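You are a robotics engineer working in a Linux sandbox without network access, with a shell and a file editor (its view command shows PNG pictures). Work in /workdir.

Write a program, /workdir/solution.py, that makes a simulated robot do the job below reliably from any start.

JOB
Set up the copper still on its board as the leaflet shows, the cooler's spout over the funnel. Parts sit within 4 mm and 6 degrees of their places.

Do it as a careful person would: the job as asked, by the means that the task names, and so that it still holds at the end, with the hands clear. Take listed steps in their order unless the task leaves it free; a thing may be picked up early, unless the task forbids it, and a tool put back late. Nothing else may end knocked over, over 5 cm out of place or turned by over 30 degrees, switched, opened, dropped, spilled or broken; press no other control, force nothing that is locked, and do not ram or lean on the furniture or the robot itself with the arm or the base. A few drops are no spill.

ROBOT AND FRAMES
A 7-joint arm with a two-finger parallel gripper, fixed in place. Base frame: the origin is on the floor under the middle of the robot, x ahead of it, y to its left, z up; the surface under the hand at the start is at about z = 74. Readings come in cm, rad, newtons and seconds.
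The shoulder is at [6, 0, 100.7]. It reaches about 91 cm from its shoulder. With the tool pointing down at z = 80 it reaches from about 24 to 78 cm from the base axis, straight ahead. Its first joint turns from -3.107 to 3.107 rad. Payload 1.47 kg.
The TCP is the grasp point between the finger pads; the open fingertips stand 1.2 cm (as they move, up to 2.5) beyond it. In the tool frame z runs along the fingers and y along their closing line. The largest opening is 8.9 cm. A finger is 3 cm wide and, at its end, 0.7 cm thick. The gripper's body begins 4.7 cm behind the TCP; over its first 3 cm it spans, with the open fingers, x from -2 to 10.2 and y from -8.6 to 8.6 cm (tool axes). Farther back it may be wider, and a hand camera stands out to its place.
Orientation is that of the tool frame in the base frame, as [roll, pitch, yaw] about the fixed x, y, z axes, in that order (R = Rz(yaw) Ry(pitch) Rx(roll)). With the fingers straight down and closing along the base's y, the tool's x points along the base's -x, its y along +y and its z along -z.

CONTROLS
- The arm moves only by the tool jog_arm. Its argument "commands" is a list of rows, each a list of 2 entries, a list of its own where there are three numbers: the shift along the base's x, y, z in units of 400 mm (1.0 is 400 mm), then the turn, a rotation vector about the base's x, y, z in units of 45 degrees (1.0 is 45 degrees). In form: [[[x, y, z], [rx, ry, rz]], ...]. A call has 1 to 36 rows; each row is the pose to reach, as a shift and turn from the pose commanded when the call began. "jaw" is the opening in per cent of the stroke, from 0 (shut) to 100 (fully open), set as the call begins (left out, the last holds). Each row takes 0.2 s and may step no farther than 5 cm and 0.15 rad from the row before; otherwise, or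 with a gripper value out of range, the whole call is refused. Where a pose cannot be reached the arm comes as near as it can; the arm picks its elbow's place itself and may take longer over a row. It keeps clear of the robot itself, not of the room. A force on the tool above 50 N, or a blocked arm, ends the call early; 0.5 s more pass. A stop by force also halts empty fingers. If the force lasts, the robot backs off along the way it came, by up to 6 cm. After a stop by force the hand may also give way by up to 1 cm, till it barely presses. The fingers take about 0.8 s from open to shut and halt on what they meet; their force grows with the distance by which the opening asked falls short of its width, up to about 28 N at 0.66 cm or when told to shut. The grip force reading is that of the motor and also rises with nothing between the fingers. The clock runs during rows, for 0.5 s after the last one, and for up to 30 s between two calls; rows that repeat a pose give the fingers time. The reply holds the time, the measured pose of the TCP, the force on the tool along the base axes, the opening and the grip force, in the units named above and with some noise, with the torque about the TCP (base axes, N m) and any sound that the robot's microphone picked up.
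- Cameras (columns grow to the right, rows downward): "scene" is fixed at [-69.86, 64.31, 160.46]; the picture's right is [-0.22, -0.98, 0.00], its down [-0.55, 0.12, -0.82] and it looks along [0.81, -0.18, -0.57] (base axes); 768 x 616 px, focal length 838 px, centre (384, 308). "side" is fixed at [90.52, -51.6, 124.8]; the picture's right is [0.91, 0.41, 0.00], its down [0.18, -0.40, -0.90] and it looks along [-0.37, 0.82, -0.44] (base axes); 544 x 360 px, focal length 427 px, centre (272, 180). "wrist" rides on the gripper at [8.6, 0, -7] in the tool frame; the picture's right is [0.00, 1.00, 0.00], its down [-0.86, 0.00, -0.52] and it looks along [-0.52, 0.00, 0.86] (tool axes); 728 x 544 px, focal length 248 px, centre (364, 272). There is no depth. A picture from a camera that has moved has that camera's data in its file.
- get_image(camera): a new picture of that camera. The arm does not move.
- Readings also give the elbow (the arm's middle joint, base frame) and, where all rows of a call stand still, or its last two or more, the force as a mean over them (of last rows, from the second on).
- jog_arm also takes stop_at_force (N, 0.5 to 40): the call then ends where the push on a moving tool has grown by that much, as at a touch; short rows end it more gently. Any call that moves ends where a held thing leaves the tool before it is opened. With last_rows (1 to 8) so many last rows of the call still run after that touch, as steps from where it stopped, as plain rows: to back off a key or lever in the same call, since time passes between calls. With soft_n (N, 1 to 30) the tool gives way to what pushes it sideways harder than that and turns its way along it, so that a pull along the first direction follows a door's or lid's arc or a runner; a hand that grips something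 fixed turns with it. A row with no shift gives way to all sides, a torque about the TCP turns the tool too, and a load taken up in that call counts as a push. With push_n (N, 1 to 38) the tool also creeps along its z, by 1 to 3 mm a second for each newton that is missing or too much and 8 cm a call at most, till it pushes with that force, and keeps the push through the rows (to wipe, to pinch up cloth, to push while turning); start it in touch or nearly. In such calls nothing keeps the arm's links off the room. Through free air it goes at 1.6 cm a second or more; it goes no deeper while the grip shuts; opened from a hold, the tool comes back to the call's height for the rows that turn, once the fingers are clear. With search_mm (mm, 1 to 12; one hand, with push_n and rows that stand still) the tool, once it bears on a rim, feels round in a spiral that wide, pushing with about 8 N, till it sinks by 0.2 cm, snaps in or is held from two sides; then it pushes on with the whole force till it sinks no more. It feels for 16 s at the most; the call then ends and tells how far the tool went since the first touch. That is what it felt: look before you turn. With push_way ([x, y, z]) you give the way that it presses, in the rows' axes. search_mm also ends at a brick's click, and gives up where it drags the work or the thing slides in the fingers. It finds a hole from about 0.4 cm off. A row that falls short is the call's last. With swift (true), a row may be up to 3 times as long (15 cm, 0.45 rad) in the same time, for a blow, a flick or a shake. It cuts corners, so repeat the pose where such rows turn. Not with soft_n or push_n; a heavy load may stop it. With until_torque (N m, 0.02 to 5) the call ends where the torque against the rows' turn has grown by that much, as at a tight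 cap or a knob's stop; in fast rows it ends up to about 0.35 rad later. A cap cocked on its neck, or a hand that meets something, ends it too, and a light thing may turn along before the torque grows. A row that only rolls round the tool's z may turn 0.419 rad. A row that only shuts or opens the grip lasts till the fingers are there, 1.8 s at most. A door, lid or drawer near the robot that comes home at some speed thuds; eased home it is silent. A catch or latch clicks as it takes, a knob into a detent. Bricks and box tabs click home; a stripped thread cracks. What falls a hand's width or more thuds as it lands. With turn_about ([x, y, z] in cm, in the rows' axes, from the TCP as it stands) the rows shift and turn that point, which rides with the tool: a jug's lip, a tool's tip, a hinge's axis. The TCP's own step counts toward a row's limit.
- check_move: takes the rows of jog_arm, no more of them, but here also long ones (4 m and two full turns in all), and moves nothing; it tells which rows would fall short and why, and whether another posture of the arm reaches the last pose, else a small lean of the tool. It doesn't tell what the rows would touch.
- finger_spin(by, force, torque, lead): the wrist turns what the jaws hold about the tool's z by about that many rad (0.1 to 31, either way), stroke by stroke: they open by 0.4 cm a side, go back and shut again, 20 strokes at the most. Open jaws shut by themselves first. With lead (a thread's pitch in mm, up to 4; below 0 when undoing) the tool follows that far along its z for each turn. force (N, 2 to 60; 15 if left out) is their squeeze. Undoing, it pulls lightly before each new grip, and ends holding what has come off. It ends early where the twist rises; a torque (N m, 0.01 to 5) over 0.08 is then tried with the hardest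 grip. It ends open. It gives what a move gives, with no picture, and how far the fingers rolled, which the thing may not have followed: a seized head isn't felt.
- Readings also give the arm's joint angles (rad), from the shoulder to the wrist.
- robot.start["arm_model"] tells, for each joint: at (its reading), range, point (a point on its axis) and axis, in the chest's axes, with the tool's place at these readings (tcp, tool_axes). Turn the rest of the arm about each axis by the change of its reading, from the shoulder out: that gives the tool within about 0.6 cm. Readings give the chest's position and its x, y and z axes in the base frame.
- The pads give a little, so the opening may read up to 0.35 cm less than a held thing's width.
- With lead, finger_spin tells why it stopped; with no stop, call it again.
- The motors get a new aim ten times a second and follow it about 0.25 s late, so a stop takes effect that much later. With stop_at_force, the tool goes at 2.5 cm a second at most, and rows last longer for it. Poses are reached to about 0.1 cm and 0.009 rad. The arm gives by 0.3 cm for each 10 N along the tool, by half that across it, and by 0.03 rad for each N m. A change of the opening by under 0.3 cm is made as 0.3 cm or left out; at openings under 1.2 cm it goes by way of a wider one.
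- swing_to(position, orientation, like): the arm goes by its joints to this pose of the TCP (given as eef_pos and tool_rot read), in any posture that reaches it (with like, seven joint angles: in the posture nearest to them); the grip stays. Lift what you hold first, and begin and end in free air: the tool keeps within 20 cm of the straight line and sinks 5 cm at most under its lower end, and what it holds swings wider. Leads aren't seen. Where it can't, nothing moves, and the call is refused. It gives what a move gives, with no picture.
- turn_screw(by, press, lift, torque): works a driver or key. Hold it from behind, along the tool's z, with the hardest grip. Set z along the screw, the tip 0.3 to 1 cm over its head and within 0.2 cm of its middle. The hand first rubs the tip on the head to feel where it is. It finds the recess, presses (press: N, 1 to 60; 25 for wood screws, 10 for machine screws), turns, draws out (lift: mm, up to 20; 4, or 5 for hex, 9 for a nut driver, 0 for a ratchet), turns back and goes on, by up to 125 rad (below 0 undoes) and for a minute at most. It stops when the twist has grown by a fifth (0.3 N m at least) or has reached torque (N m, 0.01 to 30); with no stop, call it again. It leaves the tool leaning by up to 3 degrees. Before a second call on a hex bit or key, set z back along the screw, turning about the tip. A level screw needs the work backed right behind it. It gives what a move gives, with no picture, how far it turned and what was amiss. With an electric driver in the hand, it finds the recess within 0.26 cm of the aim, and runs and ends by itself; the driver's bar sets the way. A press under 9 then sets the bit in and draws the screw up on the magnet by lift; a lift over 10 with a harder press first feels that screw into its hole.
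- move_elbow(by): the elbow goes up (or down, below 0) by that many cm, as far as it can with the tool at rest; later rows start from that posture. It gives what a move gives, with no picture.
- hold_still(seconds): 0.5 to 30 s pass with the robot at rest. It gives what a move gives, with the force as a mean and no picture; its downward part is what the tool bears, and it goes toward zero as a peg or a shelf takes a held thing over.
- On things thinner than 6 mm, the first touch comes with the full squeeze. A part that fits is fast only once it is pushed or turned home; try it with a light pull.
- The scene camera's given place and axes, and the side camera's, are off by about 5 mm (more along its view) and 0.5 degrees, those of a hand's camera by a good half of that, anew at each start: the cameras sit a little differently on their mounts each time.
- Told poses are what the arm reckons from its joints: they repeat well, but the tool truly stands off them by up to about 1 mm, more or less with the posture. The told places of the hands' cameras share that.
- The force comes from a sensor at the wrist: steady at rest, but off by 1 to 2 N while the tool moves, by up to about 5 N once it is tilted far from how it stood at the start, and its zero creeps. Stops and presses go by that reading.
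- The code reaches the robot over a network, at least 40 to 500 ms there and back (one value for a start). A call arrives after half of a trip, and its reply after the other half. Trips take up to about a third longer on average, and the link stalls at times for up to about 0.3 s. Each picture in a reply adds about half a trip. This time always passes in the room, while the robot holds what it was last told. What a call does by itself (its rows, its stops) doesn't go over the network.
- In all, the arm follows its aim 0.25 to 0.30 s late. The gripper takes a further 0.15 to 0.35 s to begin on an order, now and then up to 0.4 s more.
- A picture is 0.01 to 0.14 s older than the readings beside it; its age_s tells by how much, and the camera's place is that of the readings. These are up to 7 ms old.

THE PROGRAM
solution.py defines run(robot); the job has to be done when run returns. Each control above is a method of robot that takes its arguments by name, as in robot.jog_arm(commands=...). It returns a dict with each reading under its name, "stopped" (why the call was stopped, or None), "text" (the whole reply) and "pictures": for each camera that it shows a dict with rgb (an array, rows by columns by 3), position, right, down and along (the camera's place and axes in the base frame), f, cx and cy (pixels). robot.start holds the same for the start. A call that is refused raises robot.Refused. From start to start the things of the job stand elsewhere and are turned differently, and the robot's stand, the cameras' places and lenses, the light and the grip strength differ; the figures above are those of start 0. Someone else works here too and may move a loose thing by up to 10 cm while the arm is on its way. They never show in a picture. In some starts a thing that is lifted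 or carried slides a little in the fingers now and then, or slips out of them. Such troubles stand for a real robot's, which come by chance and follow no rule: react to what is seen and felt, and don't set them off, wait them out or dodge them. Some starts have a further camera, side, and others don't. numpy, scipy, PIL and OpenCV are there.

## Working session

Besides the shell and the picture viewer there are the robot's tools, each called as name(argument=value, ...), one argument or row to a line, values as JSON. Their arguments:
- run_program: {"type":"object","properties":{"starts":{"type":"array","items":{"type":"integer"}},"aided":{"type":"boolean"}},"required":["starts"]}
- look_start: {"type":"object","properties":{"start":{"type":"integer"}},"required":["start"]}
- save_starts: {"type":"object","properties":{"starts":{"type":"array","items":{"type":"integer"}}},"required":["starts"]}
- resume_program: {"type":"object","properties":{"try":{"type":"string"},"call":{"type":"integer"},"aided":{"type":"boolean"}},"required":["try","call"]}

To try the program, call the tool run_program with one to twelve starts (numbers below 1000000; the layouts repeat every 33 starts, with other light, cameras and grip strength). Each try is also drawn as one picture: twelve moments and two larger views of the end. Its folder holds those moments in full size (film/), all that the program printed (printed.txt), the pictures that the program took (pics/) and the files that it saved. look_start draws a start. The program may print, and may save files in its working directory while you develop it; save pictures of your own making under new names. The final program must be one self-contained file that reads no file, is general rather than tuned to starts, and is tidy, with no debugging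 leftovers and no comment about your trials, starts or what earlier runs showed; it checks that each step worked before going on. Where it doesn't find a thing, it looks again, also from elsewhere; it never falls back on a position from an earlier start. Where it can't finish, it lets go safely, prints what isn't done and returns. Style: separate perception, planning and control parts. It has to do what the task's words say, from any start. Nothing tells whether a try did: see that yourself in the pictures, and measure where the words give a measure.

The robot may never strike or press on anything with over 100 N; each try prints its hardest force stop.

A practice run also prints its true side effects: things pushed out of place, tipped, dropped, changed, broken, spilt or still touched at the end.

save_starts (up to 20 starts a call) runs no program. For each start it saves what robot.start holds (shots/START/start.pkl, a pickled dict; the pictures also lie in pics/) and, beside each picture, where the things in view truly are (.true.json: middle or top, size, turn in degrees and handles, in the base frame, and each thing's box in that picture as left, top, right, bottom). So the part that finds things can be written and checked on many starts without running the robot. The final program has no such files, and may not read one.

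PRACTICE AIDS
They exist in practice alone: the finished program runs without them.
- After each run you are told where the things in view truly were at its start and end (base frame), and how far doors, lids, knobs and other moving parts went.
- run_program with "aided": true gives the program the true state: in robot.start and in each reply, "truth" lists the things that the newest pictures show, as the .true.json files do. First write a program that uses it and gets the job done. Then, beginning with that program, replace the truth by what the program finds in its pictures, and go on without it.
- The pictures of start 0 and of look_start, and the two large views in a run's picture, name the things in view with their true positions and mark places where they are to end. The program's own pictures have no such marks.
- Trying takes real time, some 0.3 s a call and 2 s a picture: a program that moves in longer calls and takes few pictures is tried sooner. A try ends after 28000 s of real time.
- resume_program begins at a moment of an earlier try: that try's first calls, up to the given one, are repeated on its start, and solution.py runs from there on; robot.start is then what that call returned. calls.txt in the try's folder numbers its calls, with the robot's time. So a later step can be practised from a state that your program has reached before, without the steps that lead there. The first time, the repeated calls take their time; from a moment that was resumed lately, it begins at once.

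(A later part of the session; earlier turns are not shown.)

```bash
cd /workdir; cat src/c_hand.py src/d_see.py
```

```text
# ======================================================================================
# The robot
# ======================================================================================

FULL_OPENING = 8.88
PAD_HALF_WIDTH = 1.5
PAD_LENGTH = 3.6
CAMERA_PLACE = np.array([8.6, 0.0, -7.0])
CAMERA_SIGHT = np.array([-0.516, 0.0, 0.857])
DOWN = np.diag([1.0, -1.0, -1.0])

SHOULDER = np.array([6.0, 0.0, 100.7])
LINKS = np.array([[0, 0, 0], [0, 0, 0], [0, 0, 29.3], [5.25, 0, 0], [-7.75, 0, 34.25], [0, 0, 0], [-7.6, 0, 9.7]])
FLANGE_TO_TCP = 15.0
JOINT_LOW = np.array([-2.95, -1.9, -2.9, 0.56, -2.9, -1.55, -2.95])
JOINT_HIGH = np.array([2.95, 1.95, 2.9, 3.1, 2.9, 3.0, 2.95])
WRIST_FLIP = 2.0


def fingertip(opening):
    """How far beyond the TCP the fingers end; they swing on links as they close."""
    return float(np.sqrt(5.5 ** 2 - (opening / 2 - 0.9) ** 2) - 3.0)


def prism(half_width, outline):
    """The corners of a plate whose outline is given in the tool's y and z."""
    return np.array([(x, y, z) for x in (-half_width, half_width) for y, z in outline])


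def finger_outlines(opening):
    """One finger and its links, as seen along the tool's x."""
    y, z = opening / 2, fingertip(opening)
    return ([(y, z), (y + 0.7, z), (y + 1.25, z - PAD_LENGTH), (y, z - PAD_LENGTH)],
            [(y - 0.1, z - PAD_LENGTH), (y + 1.7, z - 3.7), (y + 4.2, z - 6.6), (y + 4.2, z - 8.0),
             (4.0, -9.5), (1.0, -7.0), (max(y - 1.2, 0), z - 4.8)])


def finger_solids(opening):
    """Both fingers and their links, each solid as a set of corners."""
    return [prism(PAD_HALF_WIDTH, outline) * [1, side, 1] for side in (-1, 1) for outline in finger_outlines(opening)]


def finger_points(opening, links=True):
    """Points on the fingers' surface, in the tool frame."""
    finger, link = finger_outlines(opening)
    points = [(x, y, z) for x in (-1.5, -0.5, 0.5, 1.5) for y, z in along_outline(finger, 0.95)]
    if links:
        points += [(x, y, z) for x in (-1.5, 0, 1.5) for y, z in along_outline(link, 1.6)]
    return np.vstack([points, np.multiply(points, [1, -1, 1])])


def box_points(low, high, spacing=1.6):
    points = grid(*[np.linspace(a, b, int(np.ceil((b - a) / spacing)) + 1) for a, b in zip(low, high)])
    return points[(np.isclose(points, low) | np.isclose(points, high)).any(1)]


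BODY_POINTS = np.vstack([box_points((-2.6, -5.1, -10), (2.6, 5.1, -4.7), 1.8), box_points((-5.7, -2, -12), (-3, 2, -8), 2.0),
                         box_points((7.5, -1.5, -10), (10.9, 1.5, -5.8), 1.7), box_points((4, -1.5, -13), (8, 1.5, -10), 3.0)])


def forward(joints):
    """For rows of joint angles: the tool's pose, and a point on and the axis of each joint."""
    rotation = np.tile(np.eye(3), (len(joints), 1, 1))
    place = np.tile(SHOULDER, (len(joints), 1))
    points, axes = [], []
    for index, link in enumerate(LINKS):
        place = place + rotation @ link
        a, b, about = (2, 0, 1) if index % 2 else (0, 1, 2)
        cos, sin = np.cos(joints[:, index, None]), np.sin(joints[:, index, None])
        first, second = rotation[:, :, a].copy(), rotation[:, :, b].copy()
        rotation[:, :, a], rotation[:, :, b] = cos * first + sin * second, cos * second - sin * first
        points.append(place)
        axes.append(rotation[:, :, about].copy())
    tools = poses(place + FLANGE_TO_TCP * rotation[:, :, 2], rotation * [-1, -1, 1])
    return tools, np.stack(points, 1), np.stack(axes, 1)


def arm_spheres(joints):
    """Spheres that enclose the arm behind the gripper: their middles for each row, and their radii."""
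    _, points, axes = forward(joints)
    elbow, wrist, flange = points[:, 3], points[:, 5], points[:, 6]
    spheres = [(flange + along * axes[:, 6], 4.6) for along in (3, -1, -5, -9)]
    spheres += [(wrist + aside * axes[:, 5], 5.2) for aside in (-4.5, 0, 4.5)]
    spheres += [(wrist - back * axes[:, 4] + aside * axes[:, 5], 5.0) for back in (6, 12) for aside in (-3, 3)]
    spheres += [(wrist - back * axes[:, 4], 5.2) for back in (17, 22, 27)]
    spheres += [(elbow + aside * axes[:, 3], 7.5) for aside in (-4, 4)]
    spheres += [((elbow + wrist - 27 * axes[:, 4]) / 2, 7.0), ((elbow + 2 * points[:, 2] + SHOULDER) / 4, 7.5)]
    return np.stack([s[0] for s in spheres], 1), np.array([s[1] for s in spheres])


def solve_joints(tools, joints, rounds, ease=np.ones(7)):
    """Moves rows of joint angles toward the tool poses by least squares; also tells which got there."""
    low, high = np.minimum(JOINT_LOW, joints), np.maximum(JOINT_HIGH, joints)
    for remaining in range(rounds, -1, -1):
        now, points, axes = forward(joints)
        turn = vector_of(tools[:, :3, :3] @ now[:, :3, :3].swapaxes(1, 2))
        error = np.c_[(tools[:, :3, 3] - now[:, :3, 3]) / 30, turn]
        reached = np.linalg.norm(error, axis=1) < 0.003
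        if reached.all() or not remaining:
            return joints, reached
        motion = np.concatenate([np.cross(axes, now[:, None, :3, 3] - points) / 30, axes], 2) * ease[:, None]
        step = (motion @ np.linalg.solve(motion.swapaxes(1, 2) @ motion + 0.002 * np.eye(6), error[..., None]))[..., 0] * ease
        joints = np.clip(joints + step / np.maximum(1, np.abs(step).max(1, keepdims=True) / 0.4), low, high)


def usual_joints(tools):
    """Joint angles for the tool poses with the elbow up; also tells which poses are in reach."""
    offset = tools[:, :3, 3] - 12 * tools[:, :3, 2] - SHOULDER
    joints = np.tile([0, 0.3, 0, 1.6, 0, 1.1, 0], (len(tools), 1))
    joints[:, 0] = np.arctan2(offset[:, 1], offset[:, 0])
    rest = forward(joints)[0][:, :3, :3].swapaxes(1, 2) @ tools[:, :3, :3]
    joints[:, 6] = np.arctan2(rest[:, 1, 0] - rest[:, 0, 1], rest[:, 0, 0] + rest[:, 1, 1])
    return solve_joints(tools, np.clip(joints, JOINT_LOW, JOINT_HIGH), 24, np.array([1, 1, 0.25, 1, 1, 1, 1]))


def joints_along(tools, start):
    """The joint angles with which the arm follows a path, or None where it cannot."""
    track = [np.asarray(start, float)[None]]
    for tool in tools:
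        joints, reached = solve_joints(tool[None], track[-1], 12)
        if not reached[0] or np.abs(joints - track[-1]).max() > 0.5 or abs(joints[0, 4]) > WRIST_FLIP:
            return None
        track.append(joints)
    return np.vstack(track[1:])


def to_polar(tool):
    """A tool pose as seen from the shoulder: bearing, distance, height, twist and two angles of lean."""
    offset = tool[:3, 3] - SHOULDER
    attitude = rot_z(-heading(offset)) @ tool[:3, :3] @ DOWN
    lean = rotation_between(UP, attitude[:, 2])
    twist = yaw_of(lean.T @ attitude)
    return np.r_[heading(offset), np.hypot(*offset[:2]), tool[2, 3], twist, (rot_z(-twist) @ vector_of(lean))[:2]]


def from_polar(polar):
    bearing, distance, height, twist, *lean = polar
    place = np.r_[SHOULDER[:2] + distance * np.array([np.cos(bearing), np.sin(bearing)]), height]
    return pose(place, rot_z(bearing + twist) @ rot_of([*lean, 0]) @ DOWN)


# ======================================================================================
# Perception
# ======================================================================================

ORIENTATIONS = 8


class Mount:
    """How a camera truly sits, as a correction in its own axes to where it is said to be."""

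    def __init__(self, nominal=None):
        self.nominal = nominal
        self.error = np.zeros(6)

    def matrix(self):
        return pose(self.error[:3], rot_of(self.error[3:]))


def camera_pose(raw):
    return pose(raw['position'], Rotation.from_matrix(np.c_[raw['right'], raw['down'], raw['along']]).as_matrix())


class Picture:
    """One camera picture. `tool` and `opening` are given for the camera on the hand."""

    def __init__(self, raw, mount, tool=None, opening=None):
        self.rgb = np.asarray(raw['rgb'], np.uint8)
        self.told = camera_pose(raw) if tool is None else tool @ mount.nominal
        self.focal = float(raw['f'])
        self.centre = np.array([raw['cx'], raw['cy']]) - 0.5
        self.mount, self.tool, self.opening = mount, tool, opening
        self.smooth = cv2.GaussianBlur(self.rgb.astype(np.float32), (0, 0), 0.7)
        self.mask_hand()
        self._gradients(self.smooth)

    @property
    def frame(self):
        return self.told @ self.mount.matrix()

    @property
    def eye(self):
        return self.frame[:3, 3]

    def project(self, points):
        local = apply(inverse(self.frame), points)
        return self.centre + self.focal * local[..., :2] / np.maximum(local[..., 2:], 0.5)

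    def flow(self, points):
        """Pixels moved per cm that each point moves, as (point, picture axis, room axis)."""
        frame = self.frame
        local = apply(inverse(frame), points)
        depth = np.maximum(local[:, 2], 0.5)[:, None, None]
        return self.focal / depth * (frame[:3, :2].T - local[:, :2, None] / depth * frame[:3, 2])

    def pixels(self, uv):
        """Flat indices of the pixels at uv; what lies outside gets a pixel of the unusable border."""
        rows, cols = self.usable.shape
        return (np.clip(uv[..., 1] + 0.5, 0, rows - 1).astype(np.int32) * cols
                + np.clip(uv[..., 0] + 0.5, 0, cols - 1).astype(np.int32))

    def shows(self, points):
        return self.usable.ravel()[self.pixels(self.project(points))] > 0

    def mask_hand(self):
        """Marks the pixels that show the room, as the mount is now known."""
        self.usable, self._cache = np.zeros(self.rgb.shape[:2], np.uint8), {}
        self.usable[3:-3, 3:-3] = 1
        if self.tool is not None:
            hand = np.zeros_like(self.usable)
            body = prism(2.7, [(-5.3, -4.6), (5.3, -4.6), (5.3, -7.5), (-5.3, -7.5)])
            for corners in finger_solids(self.opening) + [body]:
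                uv = np.round(self.project(apply(self.tool, corners))).astype(np.int32)
                cv2.fillConvexPoly(hand, cv2.convexHull(uv), 1)
            self.usable[cv2.dilate(hand, np.ones((9, 9), np.uint8)) > 0] = 0

    def leaving_out(self, things):
        """The picture without the pixels that show these things; of the board, only its rings are left out."""
        rest = copy(self)
        rest.usable = self.usable.copy()
        for name, frame in things.items():
            shape = SHAPES[name].body_and_limbs[0] if name == 'board' else SHAPES[name]
            points = apply(frame, shape.skin(0.6)[0])
            points = points[self.shows(points)]
            radii = (2.0 if name == 'leaflet' else 0.5) * self.focal / apply(inverse(self.frame), points)[:, 2]
            for (u, v), radius in zip(self.project(points), radii):
                cv2.circle(rest.usable, (round(u), round(v)), round(float(np.clip(radius, 1, 30))), 0, -1)
        return rest

    def for_brass(self):
        """The picture with edges that follow the rim of a yellow patch more than the glints on it."""
        if 'brass' not in self._cache:
            other, logs = copy(self), np.log(self.smooth + 12)
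            other._cache = {'colours': self._likenesses(), 'brass': other}
            other._gradients(100 * np.dstack([logs.mean(2), 1.8 * np.tanh(logs @ np.float32([1, 1, -2]))]))
            self._cache['brass'] = other
        return self._cache['brass']

    def _gradients(self, channels):
        gx, gy = (cv2.Sobel(channels, -1, *d, ksize=3) / 8 for d in ((1, 0), (0, 1)))
        self.tensor = np.dstack([(gx * gx).sum(2), (gx * gy).sum(2), (gy * gy).sum(2)])
        energy = np.sqrt(self.tensor[::3, ::3, 0] + self.tensor[::3, ::3, 2])
        self.grain = max(float(np.percentile(energy[self.usable[::3, ::3] > 0], 30)), 0.7)

    def edge_strength(self, tensor, normal):
        """From 0 to 1: how clearly the gradients show an edge with this normal."""
        nx, ny = normal[..., 0], normal[..., 1]
        across = tensor[..., 0] * nx * nx + 2 * tensor[..., 1] * nx * ny + tensor[..., 2] * ny * ny
        along = tensor[..., 0] + tensor[..., 2] - across
        clear = np.sqrt(np.maximum(across, 0)) - 1.5 * np.sqrt(np.maximum(along, 0)) - 0.3 * self.grain
        clear = np.maximum(clear, 0)
        return clear / (clear + 2.5 * self.grain)

    def _likenesses(self):
        if 'colours' not in self._cache:
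            logs = np.log(self.smooth.reshape(-1, 3) + 6)
            features = logs @ np.float32([[1, 0, 1 / 3], [-1, -1, 1 / 3], [0, 1, 1 / 3]])
            sample = features[::7][self.usable.ravel()[::7] > 0]
            grey = sample[np.abs(sample[:, :2]).max(1) < 0.22]
            features -= np.median(grey if len(grey) else sample, axis=0)
            near = {}
            for shade, (mean, width) in COLOURS.items():
                name = shade.split()[-1]
                fit = np.exp(-0.5 * (((features - np.float32(mean)) / np.float32(width)) ** 2).sum(1))
                near[name] = np.maximum(near.get(name, 0), fit)
            rival = {name: 0.03 + 0.8 * near['bench'] * (name != 'bench') for name in near}
            self._cache['colours'] = {name: (254 * value / (value + rival[name]) - 127).astype(np.int8) for name, value in near.items()}
        return self._cache['colours']

    def likeness(self, colour):
        """For each pixel, from -127 to 127: how much it looks like this colour and unlike the bench."""
        return self._likenesses()[colour]

    def edge_maps(self, slack):
        """Edge strength for each orientation, widened by `slack` pixels."""
        if ('edges', slack) not in self._cache:
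            maps = []
            for a in np.arange(ORIENTATIONS) * np.pi / ORIENTATIONS:
                strength = self.edge_strength(self.tensor, np.array([np.cos(a), np.sin(a)], np.float32))
                strength = (255 * strength * self.usable).astype(np.uint8)
                if slack:
                    disc = cv2.getStructuringElement(cv2.MORPH_ELLIPSE, (2 * slack + 1,) * 2)
                    strength = cv2.blur(cv2.dilate(strength, disc), (3, 3))
                maps.append(strength.ravel())
            self._cache['edges', slack] = np.array(maps)
        return self._cache['edges', slack]


def in_sight(picture, points, blockers):
    keep = picture.shows(points)
    for other, frame in blockers:
        back = inverse(frame)
        keep[keep] = ~other.hides(apply(back, points[keep]), apply(back, picture.eye))
    return keep


def colour_scores(shape, frame, pictures, options, blockers=()):
    """For each of the poses near `frame`, from -1 to 1: how well the pictures show the thing's colours there."""
    values = [np.zeros((len(options), 5))]
    for picture in pictures:
        points, colours = shape.faces(apply(inverse(frame), picture.eye), shape.grain)
        keep = in_sight(picture, apply(frame, points), blockers)
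        pixels = picture.pixels(picture.project(apply_each(options, points)))
        values += [picture.likeness(colour)[pixels[:, keep & (colours == colour)]] for colour in set(colours)]
    return np.hstack(values).mean(1) / 127


def colour_match(shape, frame, pictures, blockers=()):
    return float(colour_scores(shape, frame, pictures, frame[None], blockers)[0])


def bareness(shape, frame, pictures):
    """From -1 to 1: how much the pixels close round a thing look like bare bench."""
    values = [np.full(10, 64)]
    for picture in pictures:
        hull = along_outline(outline_of(picture.project(apply(frame, shape.skin(shape.grain)[0]))), 3.0)
        pixels = picture.pixels(hull + 5 * unit(hull - hull.mean(0)))
        values.append(picture.likeness('bench')[pixels[picture.usable.ravel()[pixels] > 0]])
    return float(np.concatenate(values).mean() / 127)


def edge_points(picture, shape, frame, blockers, pixels_apart):
    """A thing's edge points that the picture shows and their tangents, in the thing's own frame."""
    distance = np.linalg.norm(apply(frame, shape.middle) - picture.eye)
    spacing = max(pixels_apart * distance / picture.focal, shape.size / 40)
    points, tangents = shape.outline(apply(inverse(frame), picture.eye), spacing)
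    keep = in_sight(picture, apply(frame, points), blockers)
    return points[keep], tangents[keep]


def visible_edges(picture, shape, frame, blockers=(), pixels_apart=3.0):
    """A thing's edge points that the picture shows, with their normals in the picture."""
    points, tangents = edge_points(picture, shape, frame, blockers, pixels_apart)
    points = apply(frame, points)
    along = unit(np.einsum('nij,nj->ni', picture.flow(points), tangents @ frame[:3, :3].T))
    return points, along[:, ::-1] * [1, -1]


def match_edges(picture, points, normals, reach):
    """For each point, the offset in pixels to the likeliest edge along its normal, and its strength."""
    if not len(points):
        return np.zeros(0), np.zeros(0)
    run = np.arange(-reach - 0.5, reach + 0.6, 0.5)
    uv = (picture.project(points)[:, None] + run[None, :, None] * normals[:, None]).astype(np.float32)
    tensor = cv2.remap(picture.tensor, uv[..., 0], uv[..., 1], cv2.INTER_CUBIC)
    nx, ny = normals[:, :1], normals[:, 1:]
    slope = np.sqrt(np.maximum(tensor[..., 0] * nx * nx + 2 * tensor[..., 1] * nx * ny + tensor[..., 2] * ny * ny, 0))
    strength = picture.edge_strength(tensor, normals[:, None])[:, 1:-1]
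    peak = (slope[:, 1:-1] >= slope[:, 2:]) & (slope[:, 1:-1] > slope[:, :-2])
    best = np.argmax(strength * peak * np.exp(-(run[1:-1] / reach) ** 2), axis=1)
    rows = np.arange(len(points))
    before, at, after = (slope[rows, best + k] for k in range(3))
    fraction = np.clip((after - before) / np.maximum(2 * (2 * at - before - after), 1e-6), -0.5, 0.5)
    return run[best + 1] + 0.5 * fraction, (strength * peak)[rows, best]


@dataclass
class Sighting:
    """A fitted pose. `support` is the share of the visible edges that were found where they belong."""
    frame: np.ndarray = None
    support: float = 0.0
    count: int = 0
    doubt: np.ndarray = None
    colour: float = 0.0

    @property
    def score(self):
        return self.support + 0.3 * self.colour


def edge_terms(picture, shape, frame, blockers, reach, pixels_apart=3.0):
    """Matched edge points, their pull (pixels per cm), their offsets and their weights."""
    points, normals = visible_edges(picture, shape, frame, blockers, pixels_apart)
    offsets, strength = match_edges(picture, points, normals, reach)
    pull = np.einsum('ni,nij->nj', normals, picture.flow(points))
    return points, pull, offsets, strength


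def robust_step(jacobian, offsets, strength, reach, stiffness, moved, rounds):
    """The change that best explains the offsets, with little heed to stray ones; and its normal matrix."""
    step = np.zeros(len(stiffness))
    for _ in range(rounds):
        weighted = jacobian.T * (strength ** 2 / (1 + ((offsets - jacobian @ step) / (0.3 * reach)) ** 2))
        normal = weighted @ jacobian + np.diag(stiffness)
        step = np.linalg.solve(normal, weighted @ offsets - stiffness * moved)
    return step, normal


def refine(shape, frame, pictures, freedom, blockers=(), axes=np.eye(3), pivot=None, reaches=(4, 3, 2, 1.5)):
    """Fits a pose to the edges in the pictures.

    `freedom` tells how far it may shift along the axes and turn about them; `pivot` is a point of the shape.
    """
    freedom = np.maximum(np.asarray(freedom, float), 1e-5)
    pivot = apply(frame, shape.middle if pivot is None else pivot)
    moved = np.zeros(6)
    for reach in reaches:
        terms = [edge_terms(picture, shape, frame, blockers, reach) for picture in pictures]
        points, pull, offsets, strength = (np.concatenate(t) for t in zip(*terms))
        jacobian = np.c_[pull @ axes, np.cross(points - pivot, pull) @ axes]
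        step, normal = robust_step(jacobian, offsets, strength, reach, freedom ** -2.0, moved, 6)
        moved += step
        frame = shifted(turned(frame, rot_of(axes @ step[3:]), pivot), axes @ step[:3])
        pivot = pivot + axes @ step[:3]
    found = (strength > 0.3) & (np.abs(offsets - jacobian @ step) < 1.0)
    return Sighting(frame, float(found.sum() / max(len(found), 20)), len(found), np.sqrt(np.diag(np.linalg.inv(normal))))


def edge_scores(shape, frame, pictures, options, blockers=(), slack=0):
    """For each of the poses near `frame`, the mean edge strength under the thing's outline."""
    total, count = np.zeros(len(options)), 10
    for picture in pictures:
        points, tangents = edge_points(picture, shape, frame, blockers, 3.0 + slack)
        uv = picture.project(apply_each(options, points))
        along = picture.project(apply_each(options, points + 0.1 * tangents)) - uv
        bins = np.round(np.arctan2(-along[..., 0], along[..., 1]) * ORIENTATIONS / np.pi).astype(int) % ORIENTATIONS
        total += picture.edge_maps(slack)[bins, picture.pixels(uv)].sum(1) / 255
        count += len(points)
    return total / count


def best_apart(places, scores, count, apart):
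    """The indices of the best scores whose places lie apart from each other."""
    scores, chosen = np.array(scores, float), []
    while len(chosen) < count and np.isfinite(scores).any():
        chosen.append(int(np.argmax(scores)))
        scores[np.linalg.norm(places - places[chosen[-1]], axis=1) < apart] = -np.inf
    return chosen


def track(shape, frame, pictures, options, freedom, blockers=(), **more):
    """The best fit of a thing that may have moved from `frame` to any of the poses `options`."""
    scores = edge_scores(shape, frame, pictures, options, blockers, slack=2)
    fits = [refine(shape, frame, pictures, freedom, blockers, **more)]
    marks = shape.marks(options)
    for index in best_apart(marks, scores, 2, 0.4):
        if all(np.linalg.norm(marks[index] - shape.marks(fit.frame)) > 0.2 for fit in fits):
            fits.append(refine(shape, options[index], pictures, freedom, blockers, **more))
    return max(fits, key=lambda fit: fit.support + 0.03 * (fit is fits[0]))


def swivel(shape, frame, pictures, reach, blockers=()):
    """The turn of a nearly round thing about its own axis at which its legs or spout fit the pictures best."""
    body, limbs = shape.body_and_limbs
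    turns = poses(np.zeros((17, 3)), [rot_z(a) for a in np.linspace(-0.14, 0.14, 17)])
    best = (0, frame)
    for angle in steps(reach, 0.28):
        base = frame @ pose(rotation=rot_z(angle))
        scores = sum(edge_scores(limbs, base, pictures, base @ turns, [*blockers, (body, frame)], slack) for slack in (0, 2))
        scores += 0.5 * colour_match(limbs, base @ turns[np.argmax(scores)], pictures, [(body, frame)])
        best = max(best, (scores.max(), base @ turns[np.argmax(scores)]), key=lambda option: option[0])
    return best[1]


def best_views(pictures, shape, frame, count=4):
    """The pictures that show the most of a thing, made ready for the glints on brass that lies on its side."""
    points, _, colours = shape.skin(2 * shape.grain)
    points = apply(frame, points)
    best = sorted(pictures, key=lambda picture: -picture.shows(points).mean() / np.linalg.norm(picture.eye - frame[:3, 3]))[:count]
    glinting = is_tipped(frame) and (colours == 'brass').mean() > 0.7
    return [picture.for_brass() for picture in best] if glinting else best


def calibrate(things, pictures, mount, reaches=(7, 6, 5, 4, 3, 2, 1.5)):
    """Fits the camera's mount and the places of the standing things together; returns the places."""
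    names = [name for name in things if lean_of(things[name]) < 0.05]
    views = {name: best_views(pictures, SHAPES[name], things[name], 8 if name == 'board' else 5) for name in names}
    things = dict(things)
    stiffness = np.r_[[0.5 ** -2] * 3, [0.008 ** -2] * 3, np.ones(3 * len(names))]
    for reach in reaches:
        rows, offsets, strength = [], [], []
        for index, name in enumerate(names):
            frame = things[name]
            for picture in views[name]:
                points, pull, offset, clear = edge_terms(picture, SHAPES[name], frame, blockers_of(things, name), reach, 4.0)
                axes, row = picture.frame[:3, :3], np.zeros((len(points), len(stiffness)))
                row[:, :6] = np.c_[-pull @ axes, -np.cross(points - picture.eye, pull) @ axes]
                row[:, 6 + 3 * index:9 + 3 * index] = np.c_[pull[:, :2], np.cross(points - frame[:3, 3], pull)[:, 2] * has_yaw(name)]
                rows.append(row)
                offsets.append(offset)
                strength.append(clear * (0.3 if name == 'leaflet' else 1))
        moved = np.r_[mount.error, np.zeros(3 * len(names))]
        step = robust_step(np.vstack(rows), np.concatenate(offsets), np.concatenate(strength), reach, stiffness, moved, 8)[0]
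        mount.error = mount.error + step[:6]
        for name, (x, y, yaw) in zip(names, step[6:].reshape(-1, 3)):
            things[name] = shifted(turned(things[name], rot_z(yaw), things[name][:3, 3]), [x, y, 0])
    return things


def without(things, *names):
    return {name: frame for name, frame in things.items() if name not in names}


def blockers_of(things, name, frame=None):
    """The things that may hide a part of this one: the near ones, and those that stand high."""
    place = (things[name] if frame is None else frame)[:3, 3]
    return [(SHAPES[other], at) for other, at in without(things, name, 'leaflet').items()
            if at[2, 3] > BENCH + 5 or np.linalg.norm(at[:2, 3] - place[:2]) < SHAPES[name].size + SHAPES[other].size + 12]
```

```bash
cd /workdir; cat src/e_find.py
```

```text
SURE = 0.68
LIKELY = 0.47
GONE = 0.33
SWIVELS = {'stand': np.pi / 4, 'bucket': np.pi}
SEARCH_ORDER = (('board', 'leaflet', 'pedestal', 'dish'), ('pot', 'bucket', 'stand', 'cradle', 'pipe'),
                ('helmet', 'coil', 'column', 'burner', 'basket', 'flask', 'rack', 'funnel', 'thermometer', 'wick'))


class Overview:
    """The colours in several pictures, laid over a square of the bench, in which things are sought."""

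    def __init__(self, pictures, middle, reach, cell=0.5):
        self.pictures, self.cell = pictures, cell
        side = steps(reach, cell)
        self.form = (len(side), len(side))
        self.places = grid(side + middle[0], side + middle[1], [BENCH])
        self.unexplained = pictures
        self._pixels, self._layers = {}, {}

    def leaving_out(self, things):
        """The overview without the pixels that show these things."""
        rest = copy(self)
        rest.unexplained, rest._layers = [picture.leaving_out(things) for picture in self.unexplained], {}
        return rest

    def _samples(self, colour, height):
        """For each picture and each cell at this height: the likeness to the colour, and whether it is shown."""
        if height not in self._pixels:
            self._pixels[height] = [picture.pixels(picture.project(self.places + height * UP)) for picture in self.pictures]
        pixels = self._pixels[height]
        return (np.float32([picture.likeness(colour)[at] for picture, at in zip(self.pictures, pixels)]) / 127,
                np.float32([picture.usable.ravel()[at] for picture, at in zip(self.unexplained, pixels)]))

    def layer(self, colour, height):
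        """How much each cell at this height has the colour, over all the pictures that show it."""
        if (colour, height) not in self._layers:
            likeness, shown = self._samples(colour, height)
            self._layers[colour, height] = ((likeness * shown).sum(0) / (shown.sum(0) + 1.0)).reshape(self.form)
        return self._layers[colour, height]

    def clear_layer(self, colour, floor):
        """How much each cell looks like bare bench or board, or at least unlike the colour, in its barest picture."""
        if ('clear', colour, floor) not in self._layers:
            bare, shown = self._samples('wood' if floor > 1 else 'bench', floor)
            clear = np.maximum(bare, -0.7 * self._samples(colour, floor)[0] - 0.1)
            self._layers['clear', colour, floor] = (np.where(shown, clear, -1).max(0) * shown.any(0)).reshape(self.form)
        return self._layers['clear', colour, floor]

    def _mean_over(self, layers, offsets):
        """For each cell, the mean of the layers at these offsets from it."""
        total = np.zeros(self.form, np.float32)
        rows, cols = self.form
        for layer, (i, j) in zip(layers, np.round(offsets[:, :2] / self.cell).astype(int)):
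            if abs(i) < rows and abs(j) < cols:
                total[max(-i, 0):rows - max(i, 0), max(-j, 0):cols - max(j, 0)] += \
                    layer[max(i, 0):rows + min(i, 0), max(j, 0):cols + min(j, 0)]
        return total.ravel() / len(offsets)

    def scores(self, shape, rest, floor):
        """How well the colours fit a thing that rests like this, with its middle over each cell and bare floor round it."""
        points, normals, colours = shape.skin(shape.grain)
        outer = (normals @ rest[2, :3] > -0.3) & (points @ rest[2, :3] < 12)
        outer[outer] = ~shape.hides((points + 0.1 * normals)[outer], apply(inverse(rest), 200 * UP), 0.3)
        points = apply(rest, points) - apply(rest, shape.middle) * [1, 1, 0]
        heights = np.round((points[outer, 2] + floor) / 0.7) * 0.7
        inside = self._mean_over([self.layer(*key) for key in zip(colours[outer], heights)], points[outer])
        if floor > 1:
            inside -= 0.7 * self._mean_over([self.layer('wood', height) for height in heights], points[outer])
        foot = outline_of((points[points[:, 2] < 8, None] + circle(1.0, 0, 8)).reshape(-1, 3))
        halo = along_outline(foot, shape.grain)
        names, counts = np.unique(colours[outer], return_counts=True)
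        return inside + 0.5 * self._mean_over([self.clear_layer(names[counts.argmax()], floor)] * len(halo), halo)

    def bench_outline(self):
        """The outline of all that looks like bare bench."""
        grey = np.uint8((self.layer('bench', 0) > 0.25) & (np.linalg.norm(self.places[:, :2], axis=1) > 27).reshape(self.form))
        grey = cv2.morphologyEx(grey, cv2.MORPH_OPEN, np.ones((round(3 / self.cell),) * 2, np.uint8))
        labels = cv2.connectedComponents(cv2.dilate(grey, np.ones((round(12 / self.cell),) * 2, np.uint8)))[1].ravel()
        largest = 1 + np.argmax(np.bincount(labels, minlength=2)[1:])
        return outline_of(self.places[(labels == largest) & (grey.ravel() > 0)])

    def spots(self, shape, rests, floors, count):
        """The likeliest spots, each with its score and with the poses there, the likeliest first.

        `floors` is the height of what a thing would rest on in each cell, or NaN.
        """
        scores = np.full((len(rests), len(floors)), -np.inf, np.float32)
        for floor in np.unique(floors[np.isfinite(floors)]):
            for row, rest in zip(scores, rests):
                row[floors == floor] = self.scores(shape, rest, floor)[floors == floor]
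        for index in best_apart(self.places, scores.max(0), count, 1.5 + 0.5 * shape.size):
            near = np.flatnonzero(np.linalg.norm(self.places - self.places[index], axis=1) < 1.6)
            cells, best = near[scores[:, near].argmax(1)], scores[:, near].max(1)
            yield best.max(), [shifted(rests[k], self.places[cells[k]] + floors[cells[k]] * UP - apply(rests[k], shape.middle) * [1, 1, 0])
                               for k in np.argsort(-best) if best[k] > best.max() - 0.45 / np.sqrt(shape.size)]


def all_yaws(name, rests):
    """The rests at as many turns about the vertical as it takes to tell them apart."""
    turned_rests = []
    for rest in rests:
        on_end = abs(rest[2, 2]) > 0.99
        count = 1 if on_end and (name in SWIVELS or not has_yaw(name)) else max(5 * SHAPES[name].size, 16)
        turned_rests += [pose(rotation=rot_z(a)) @ rest for a in 2 * np.pi * spread(count)]
    return turned_rests


def over(name, things, places):
    """For each place, whether it lies over the board or the rack."""
    if name not in things:
        return np.zeros(len(places), bool)
    return SHAPES[name].distance(apply(inverse(things[name]), places) * [1, 1, 0] + 0.5 * UP) < 0


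def in_range(places, beyond):
    distance = np.linalg.norm(places[:, :2] - SHOULDER[:2], axis=1)
    return (distance > 14) & (distance < 91 + beyond)


class Watch:
    """Keeps track of where the things are.

    `field` outlines what looks like the bench, `bench` the part of it that is known to bear things.
    `placed` names the parts that have been seen in their seats, `dim` those that show poorly there.
    """

    def __init__(self, tool, raw):
        self.mount = Mount(inverse(tool) @ camera_pose(raw))
        self.things, self.certainty, self.last_seen = {}, {}, {}
        self.field = self.bench = None
        self.placed, self.dim = set(), set()

    def board_bearing(self, scene):
        """Roughly where the board lies, as seen from the shoulder."""
        overview = Overview([Picture(scene, Mount())], SHOULDER, 95, 1.0)
        floors = np.where(in_range(overview.places, 0), 0, np.nan)
        _, frames = next(overview.spots(SHAPES['board'], all_yaws('board', [np.eye(4)])[::2], floors, 1))
        return heading(frames[0][:3, 3] - SHOULDER)

    def fit(self, name, frame, pictures, reach=1.2, trust=0.0):
        """Fits a thing near this pose, resting as the pose has it; legs and a spout are sought anew in several pictures only."""
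        shape, blockers = SHAPES[name], blockers_of(self.things, name, frame)
        pictures = best_views(pictures, shape, frame)
        tipped = 0.08 * (0.05 < lean_of(frame) < 3.1)
        freedom = [0.3, 0.3, 0.02 + tipped, tipped, tipped, 0.1 * (has_yaw(name) or tipped > 0)]
        sighting = track(shape, frame, pictures, shifted(frame, grid(*[steps(reach, reach / 7)] * 2, [0])), freedom, blockers)
        if name == 'pipe' and len(pictures) == 1 and not tipped:
            near = refine(shape, frame, pictures, [0, 0.3, 0, 0, 0, 0.1], blockers, frame[:3, :3])
            sighting = near if near.support + 0.2 > sighting.support else sighting
        elif trust:
            near = refine(shape, frame, pictures, freedom, blockers, reaches=(1.5, 1.5))
            sighting = near if near.support + trust > sighting.support else sighting
        if name in SWIVELS and len(pictures) > 1:
            sighting = refine(shape, swivel(shape, sighting.frame, pictures, SWIVELS[name], blockers), pictures, freedom, blockers, reaches=(2, 1.5))
            body, limbs = shape.body_and_limbs
            seen = refine(limbs, sighting.frame, pictures, np.zeros(6), [*blockers, (body, sighting.frame)], reaches=(1.5,))
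            sighting.support = min(sighting.support, 0.3 + seen.support)
        sighting.colour = colour_match(shape, sighting.frame, pictures, blockers)
        return sighting

    def follow(self, name, pictures, reach=1.2):
        return self.fit(name, self.things[name], pictures, reach)

    def at_seat(self, name, seat, pictures):
        """The best fit of a part that sits in its seat, or askew on the seat's rim."""
        shape, blockers = SHAPES[name], blockers_of(self.things, name, seat)
        level = self.vouch(name, self.fit(name, seat, pictures, 0.4, 0.08), pictures, True)
        if level.score > SURE:
            return level
        tilts = [turned(seat, rot_of([x, y, 0]), seat[:3, 3]) for x, y in grid(steps(0.36, 0.12), steps(0.36, 0.12))]
        options = np.vstack([shifted(tilted, grid(steps(0.8, 0.4), steps(0.8, 0.4), np.arange(0, 1.7, 0.4))) for tilted in tilts])
        pictures = best_views(pictures, shape, seat)
        askew = track(shape, seat, pictures, options, [0.3, 0.3, 0.3, 0.08, 0.08, 0.05 * has_yaw(name)], blockers)
        askew.colour = colour_match(shape, askew.frame, pictures, blockers)
        return askew if self.vouch(name, askew, pictures, True).score > max(level.score + 0.12, LIKELY) else level

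    def is_free(self, name, frame):
        """Whether no other thing takes up the room of this one."""
        points = apply(frame, SHAPES[name].skin(1.0)[0])
        return all(SHAPES[other].distance(apply(inverse(place), points)).min() > -0.6
                   for other, place in self.things.items() if other not in (name, 'board', 'rack', 'cradle', 'leaflet'))

    def vouch(self, name, sighting, pictures, seated=False):
        """Takes from a part's sighting the support that it owes to other things; in its seat, to the board's rings."""
        if name not in STEP_OF or (seated and (STEP_OF[name].base != 'board' or 'board' not in self.things)):
            return sighting
        shape, frame = SHAPES[name], sighting.frame
        others = {'board': self.things['board']} if seated else without(self.things, name, 'rack', *['cradle'] * (name == 'pipe'))
        rests = [picture.leaving_out(others) for picture in best_views(pictures, shape, frame)]
        own = refine(shape, frame, rests, np.zeros(6), blockers_of(self.things, name, frame), reaches=(1.5,))
        sighting.support = min(sighting.support, 0.08 + own.support * min(1, own.count / (0.4 * sighting.count + 1)))
        if over('board', self.things, apply(frame, shape.middle[None]))[0]:
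            sighting.colour = 0.2 if name == 'flask' else sighting.colour if seated else min(sighting.colour, 0.2)
        elif is_tipped(frame):
            sighting.colour = min(sighting.colour, 0.2 + bareness(shape, frame, rests))
        return sighting

    def _fits_at(self, name, frames, pictures):
        """Fits the few poses at one spot whose outlines the pictures show best."""
        shape = SHAPES[name]
        reach = max(1.2, 0.13 * shape.size)
        if name == 'leaflet':
            frames = [frame for frame in frames if frame[:3, 1] @ (frame[:3, 3] - SHOULDER) > 0]
        if len(frames) > 3:
            pictures, shifts = best_views(pictures, shape, frames[0]), grid(*[steps(reach, reach / 4)] * 2, [0])
            options = [shifted(frame, shifts) for frame in frames[:64]]
            scores = np.array([edge_scores(shape, frame, pictures, near, slack=1)
                               + (0.3 * colour_scores(shape, frame, pictures, near) if shape.size < 8 else 0)
                               for frame, near in zip(frames, options)])
            frames = [options[index][scores[index].argmax()] for index in np.argsort(-scores.max(1))]
        return [self.fit(name, frame, pictures, reach) for frame in frames[:3 if shape.size > 4 else 5]]

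    def seek(self, name, overview, rests, on_board):
        """The best sighting of a thing in any of these rests, either on the board or anywhere beside it."""
        shape, places = SHAPES[name], overview.places
        floors = np.where(on_board, 1.55, 0.4 * over('rack', self.things, places))
        floors[(over('board', self.things, places) != on_board) | ~in_range(places, 0.6 * shape.size)
               | (depth_in(self.field, places) < -1)] = np.nan
        best, top = Sighting(), -1
        for score, frames in overview.spots(shape, all_yaws(name, rests), floors, 5 if shape.size > 4 else 14 if len(rests) == 1 else 8):
            top = max(top, score)
            if score < top - (0.05 if best.score > SURE else 0.3):
                break
            for sighting in self._fits_at(name, frames, overview.pictures):
                if sighting.score > best.score and self.is_free(name, sighting.frame):
                    best = max(best, self.vouch(name, sighting, overview.pictures), key=lambda each: each.score)
        return best

    def _sight(self, name, overview, ways):
        """The best sighting of a thing where it last stood, or in its first few ways: upright, tipped over, and both on the board."""
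        last = self.things.get('cradle') if name == 'pipe' else self.last_seen.get(name)
        best = Sighting()
        if last is not None and apply(last, SHAPES[name].skin(1.0)[0])[:, 2].min() < BENCH + 2.5:
            best = self.vouch(name, self.fit(name, last, overview.pictures, 2.0), overview.pictures)
            best = best if self.is_free(name, best.frame) else Sighting()
        options = [(False, False), (True, False), (False, True), (True, True)][:ways if name in STEP_OF else 1]
        for tipped, on_board in options:
            if (tipped or name != 'pipe') and best.score < SURE + 0.12 * (not tipped and not on_board):
                if tipped and 'rack' in self.things:
                    overview = overview.leaving_out({'rack': self.things['rack']})
                other = self.seek(name, overview, rests_of(name) if tipped else [pose(0.4 * UP * (name == 'cradle'))], on_board)
                best = other if other.score > best.score + 0.04 * tipped else best
        return best

    def find(self, names, pictures, middle, reach, ways):
        """Seeks these things round a place, with all four ways also in their seats, and notes those that it finds."""
        overview = Overview(pictures, middle, reach, 0.5 if min(SHAPES[name].size for name in names) < 5 else 1.0)
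        self.forget(*names)
        overview = overview.leaving_out(without(self.things, 'rack'))
        for name in sorted(names, key=lambda name: STEPS.index(STEP_OF[name]) if name in self.placed else -1):
            best = Sighting()
            if ways == 4 and name in STEP_OF and {'board', *STEP_OF[name].bases} <= set(self.things):
                best = self.at_seat(name, seat_of(STEP_OF[name], self.things), pictures)
            elsewhere = self._sight(name, overview, ways) if best.score < SURE else Sighting()
            if name in self.placed and max(elsewhere.score - 0.2, GONE + 0.05) < best.score < SURE:
                self.things[name], self.certainty[name] = best.frame, SURE
                self.dim.add(name)
            elif max(best.score, elsewhere.score) > LIKELY - 0.12 * (ways == 1):
                self.note(name, max(best, elsewhere, key=lambda each: each.score))
            if name in self.things and name not in ('cradle', 'rack'):
                overview = overview.leaving_out({name: self.things[name]})

    def note(self, name, sighting):
        """Keeps a sighting; one of a part that lies is never sure before a close look."""
        self.things[name] = sighting.frame
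        self.certainty[name] = min(sighting.score, SURE - 0.01) if is_tipped(sighting.frame) else sighting.score

    @property
    def missing(self):
        return [name for group in SEARCH_ORDER for name in group if name not in self.things]

    def forget(self, *names):
        self.last_seen.update({name: self.things[name] for name in names if name in self.things})
        self.things = without(self.things, *names)

    def find_all(self, pictures, middle):
        """Finds the things, the plainest first, and with them how the camera sits."""
        self.field = Overview(pictures, middle, 75, 1.0).bench_outline()
        for group in SEARCH_ORDER:
            self.find(group, pictures, middle, 66, 1 + (group is SEARCH_ORDER[-1]))
            if self.things:
                self.things = calibrate(self.things, pictures, self.mount)
                for picture in pictures:
                    picture.mask_hand()
        for name in list(self.things):
            self.note(name, replace(self.follow(name, pictures, 0.3), frame=self.things[name]))
            if self.certainty[name] < LIKELY:
                self.forget(name)
        feet = [apply(frame, SHAPES[name].skin(1.0)[0]) for name, frame in self.things.items() if self.certainty[name] > SURE]
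        self.bench = outline_of(np.vstack([middle] + [points[points[:, 2] < BENCH + 1] for points in feet]))

    def check(self, name, pictures):
        """The sighting of a thing where it is thought to be, or None if the pictures show too little of that place."""
        shape, frame, blockers = SHAPES[name], self.things[name], blockers_of(self.things, name)
        clear = []
        for picture in best_views(pictures, shape, frame):
            if picture.shows(apply(frame, shape.skin(2 * shape.grain)[0])).mean() > 0.4:
                outline = apply(frame, shape.outline(apply(inverse(frame), picture.eye), shape.size / 15)[0])
                if in_sight(picture, outline, blockers).mean() > 0.55:
                    clear.append(picture)
        if not clear:
            return None
        sighting = refine(shape, frame, clear, [0.1, 0.1, 0.02, 0, 0, 0.01 * has_yaw(name)], blockers, reaches=(3, 1.5))
        sighting.colour = colour_match(shape, sighting.frame, clear, blockers)
        return self.vouch(name, sighting, clear, True) if sighting.count >= 25 else None

    def neighbours(self, name):
        """The other parts that stand close to this one."""
        place = self.things[name][:2, 3]
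        return [other for other, frame in without(self.things, name).items()
                if other in STEP_OF and np.linalg.norm(frame[:2, 3] - place) < SHAPES[name].size + SHAPES[other].size + 12]

    def gone(self, pictures, names):
        """Those of the things that the pictures show not to be where they were, and that bear no part that still is."""
        sightings = {name: self.check(name, pictures) for name in names}
        gone = [name for name, sighting in sightings.items()
                if sighting and max(sighting.score, sighting.support) < GONE - 0.18 * (name in self.dim)]
        borne = [step for step in STEPS if sightings.get(step.part) and step.part not in gone and misfit(step, self.things) < 2]
        return [name for name in gone if not any(name in step.bases for step in borne)]

    def in_hand(self, step, picture, grasp):
        """Fits the held part, which may have slid or swung in the fingers since it was grasped.

        One picture hardly tells a slide from a swing, so each counts only where it fits clearly better.
        The camera looks along the pipe, and does not see it shift that way.
        """
        self.things[step.part] = frame = picture.tool @ inverse(grasp)
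        shape, axes, lengthwise = SHAPES[step.part], picture.tool[:3, :3], step.part != 'pipe'
        loose = step.grip.pinch or step.part == 'pipe'
        hold = {'axes': axes, 'pivot': apply(grasp, [0, 0, fingertip(step.grip.width) - 1.2])}
        firm = np.array([0.2 * lengthwise, 0.08 if step.grip.pinch else 0.03, 0.05 * lengthwise,
                         0.05 if loose else 0.008, 0.008 * lengthwise, 0.04 if loose else 0.008])
        best = refine(shape, frame, [picture], firm, **hold)
        slides = grid(steps(0.8 * lengthwise, 0.2), [0], np.arange(-0.6 * lengthwise, 2.1, 0.2)) @ axes.T
        swings = grid(steps(0.36 * loose, 0.12), steps(0.36, 0.12), [0])
        for turns, extra, margin in (([(0, 0, 0)], [0, 0, 0], 0.11), (swings, [0.03 * loose, 0.06, 0], 0.2)):
            swung = [turned(frame, rot_of(axes @ turn), apply(frame, hold['pivot'])) for turn in turns]
            options = np.vstack([shifted(each, slides) for each in swung])
            fit = track(shape, frame, [picture], options, firm + [0.1 * lengthwise, 0, 0.3, *extra], **hold)
            if fit.support > best.support + margin and (lengthwise or (fit.frame - frame)[:3, 3] @ axes[:, 2] > -0.2):
                best = fit
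        return best

    def settle(self, name, picture):
        """Corrects a thing's place by a little, if the picture shows enough of it."""
        freedom = [0.04, 0.04, 0.01, 0, 0, 0.003 * has_yaw(name)]
        fit = refine(SHAPES[name], self.things[name], [picture], freedom, blockers_of(self.things, name))
        if fit.count > 25 and fit.support > 0.45:
            self.things[name] = fit.frame
        return fit
```

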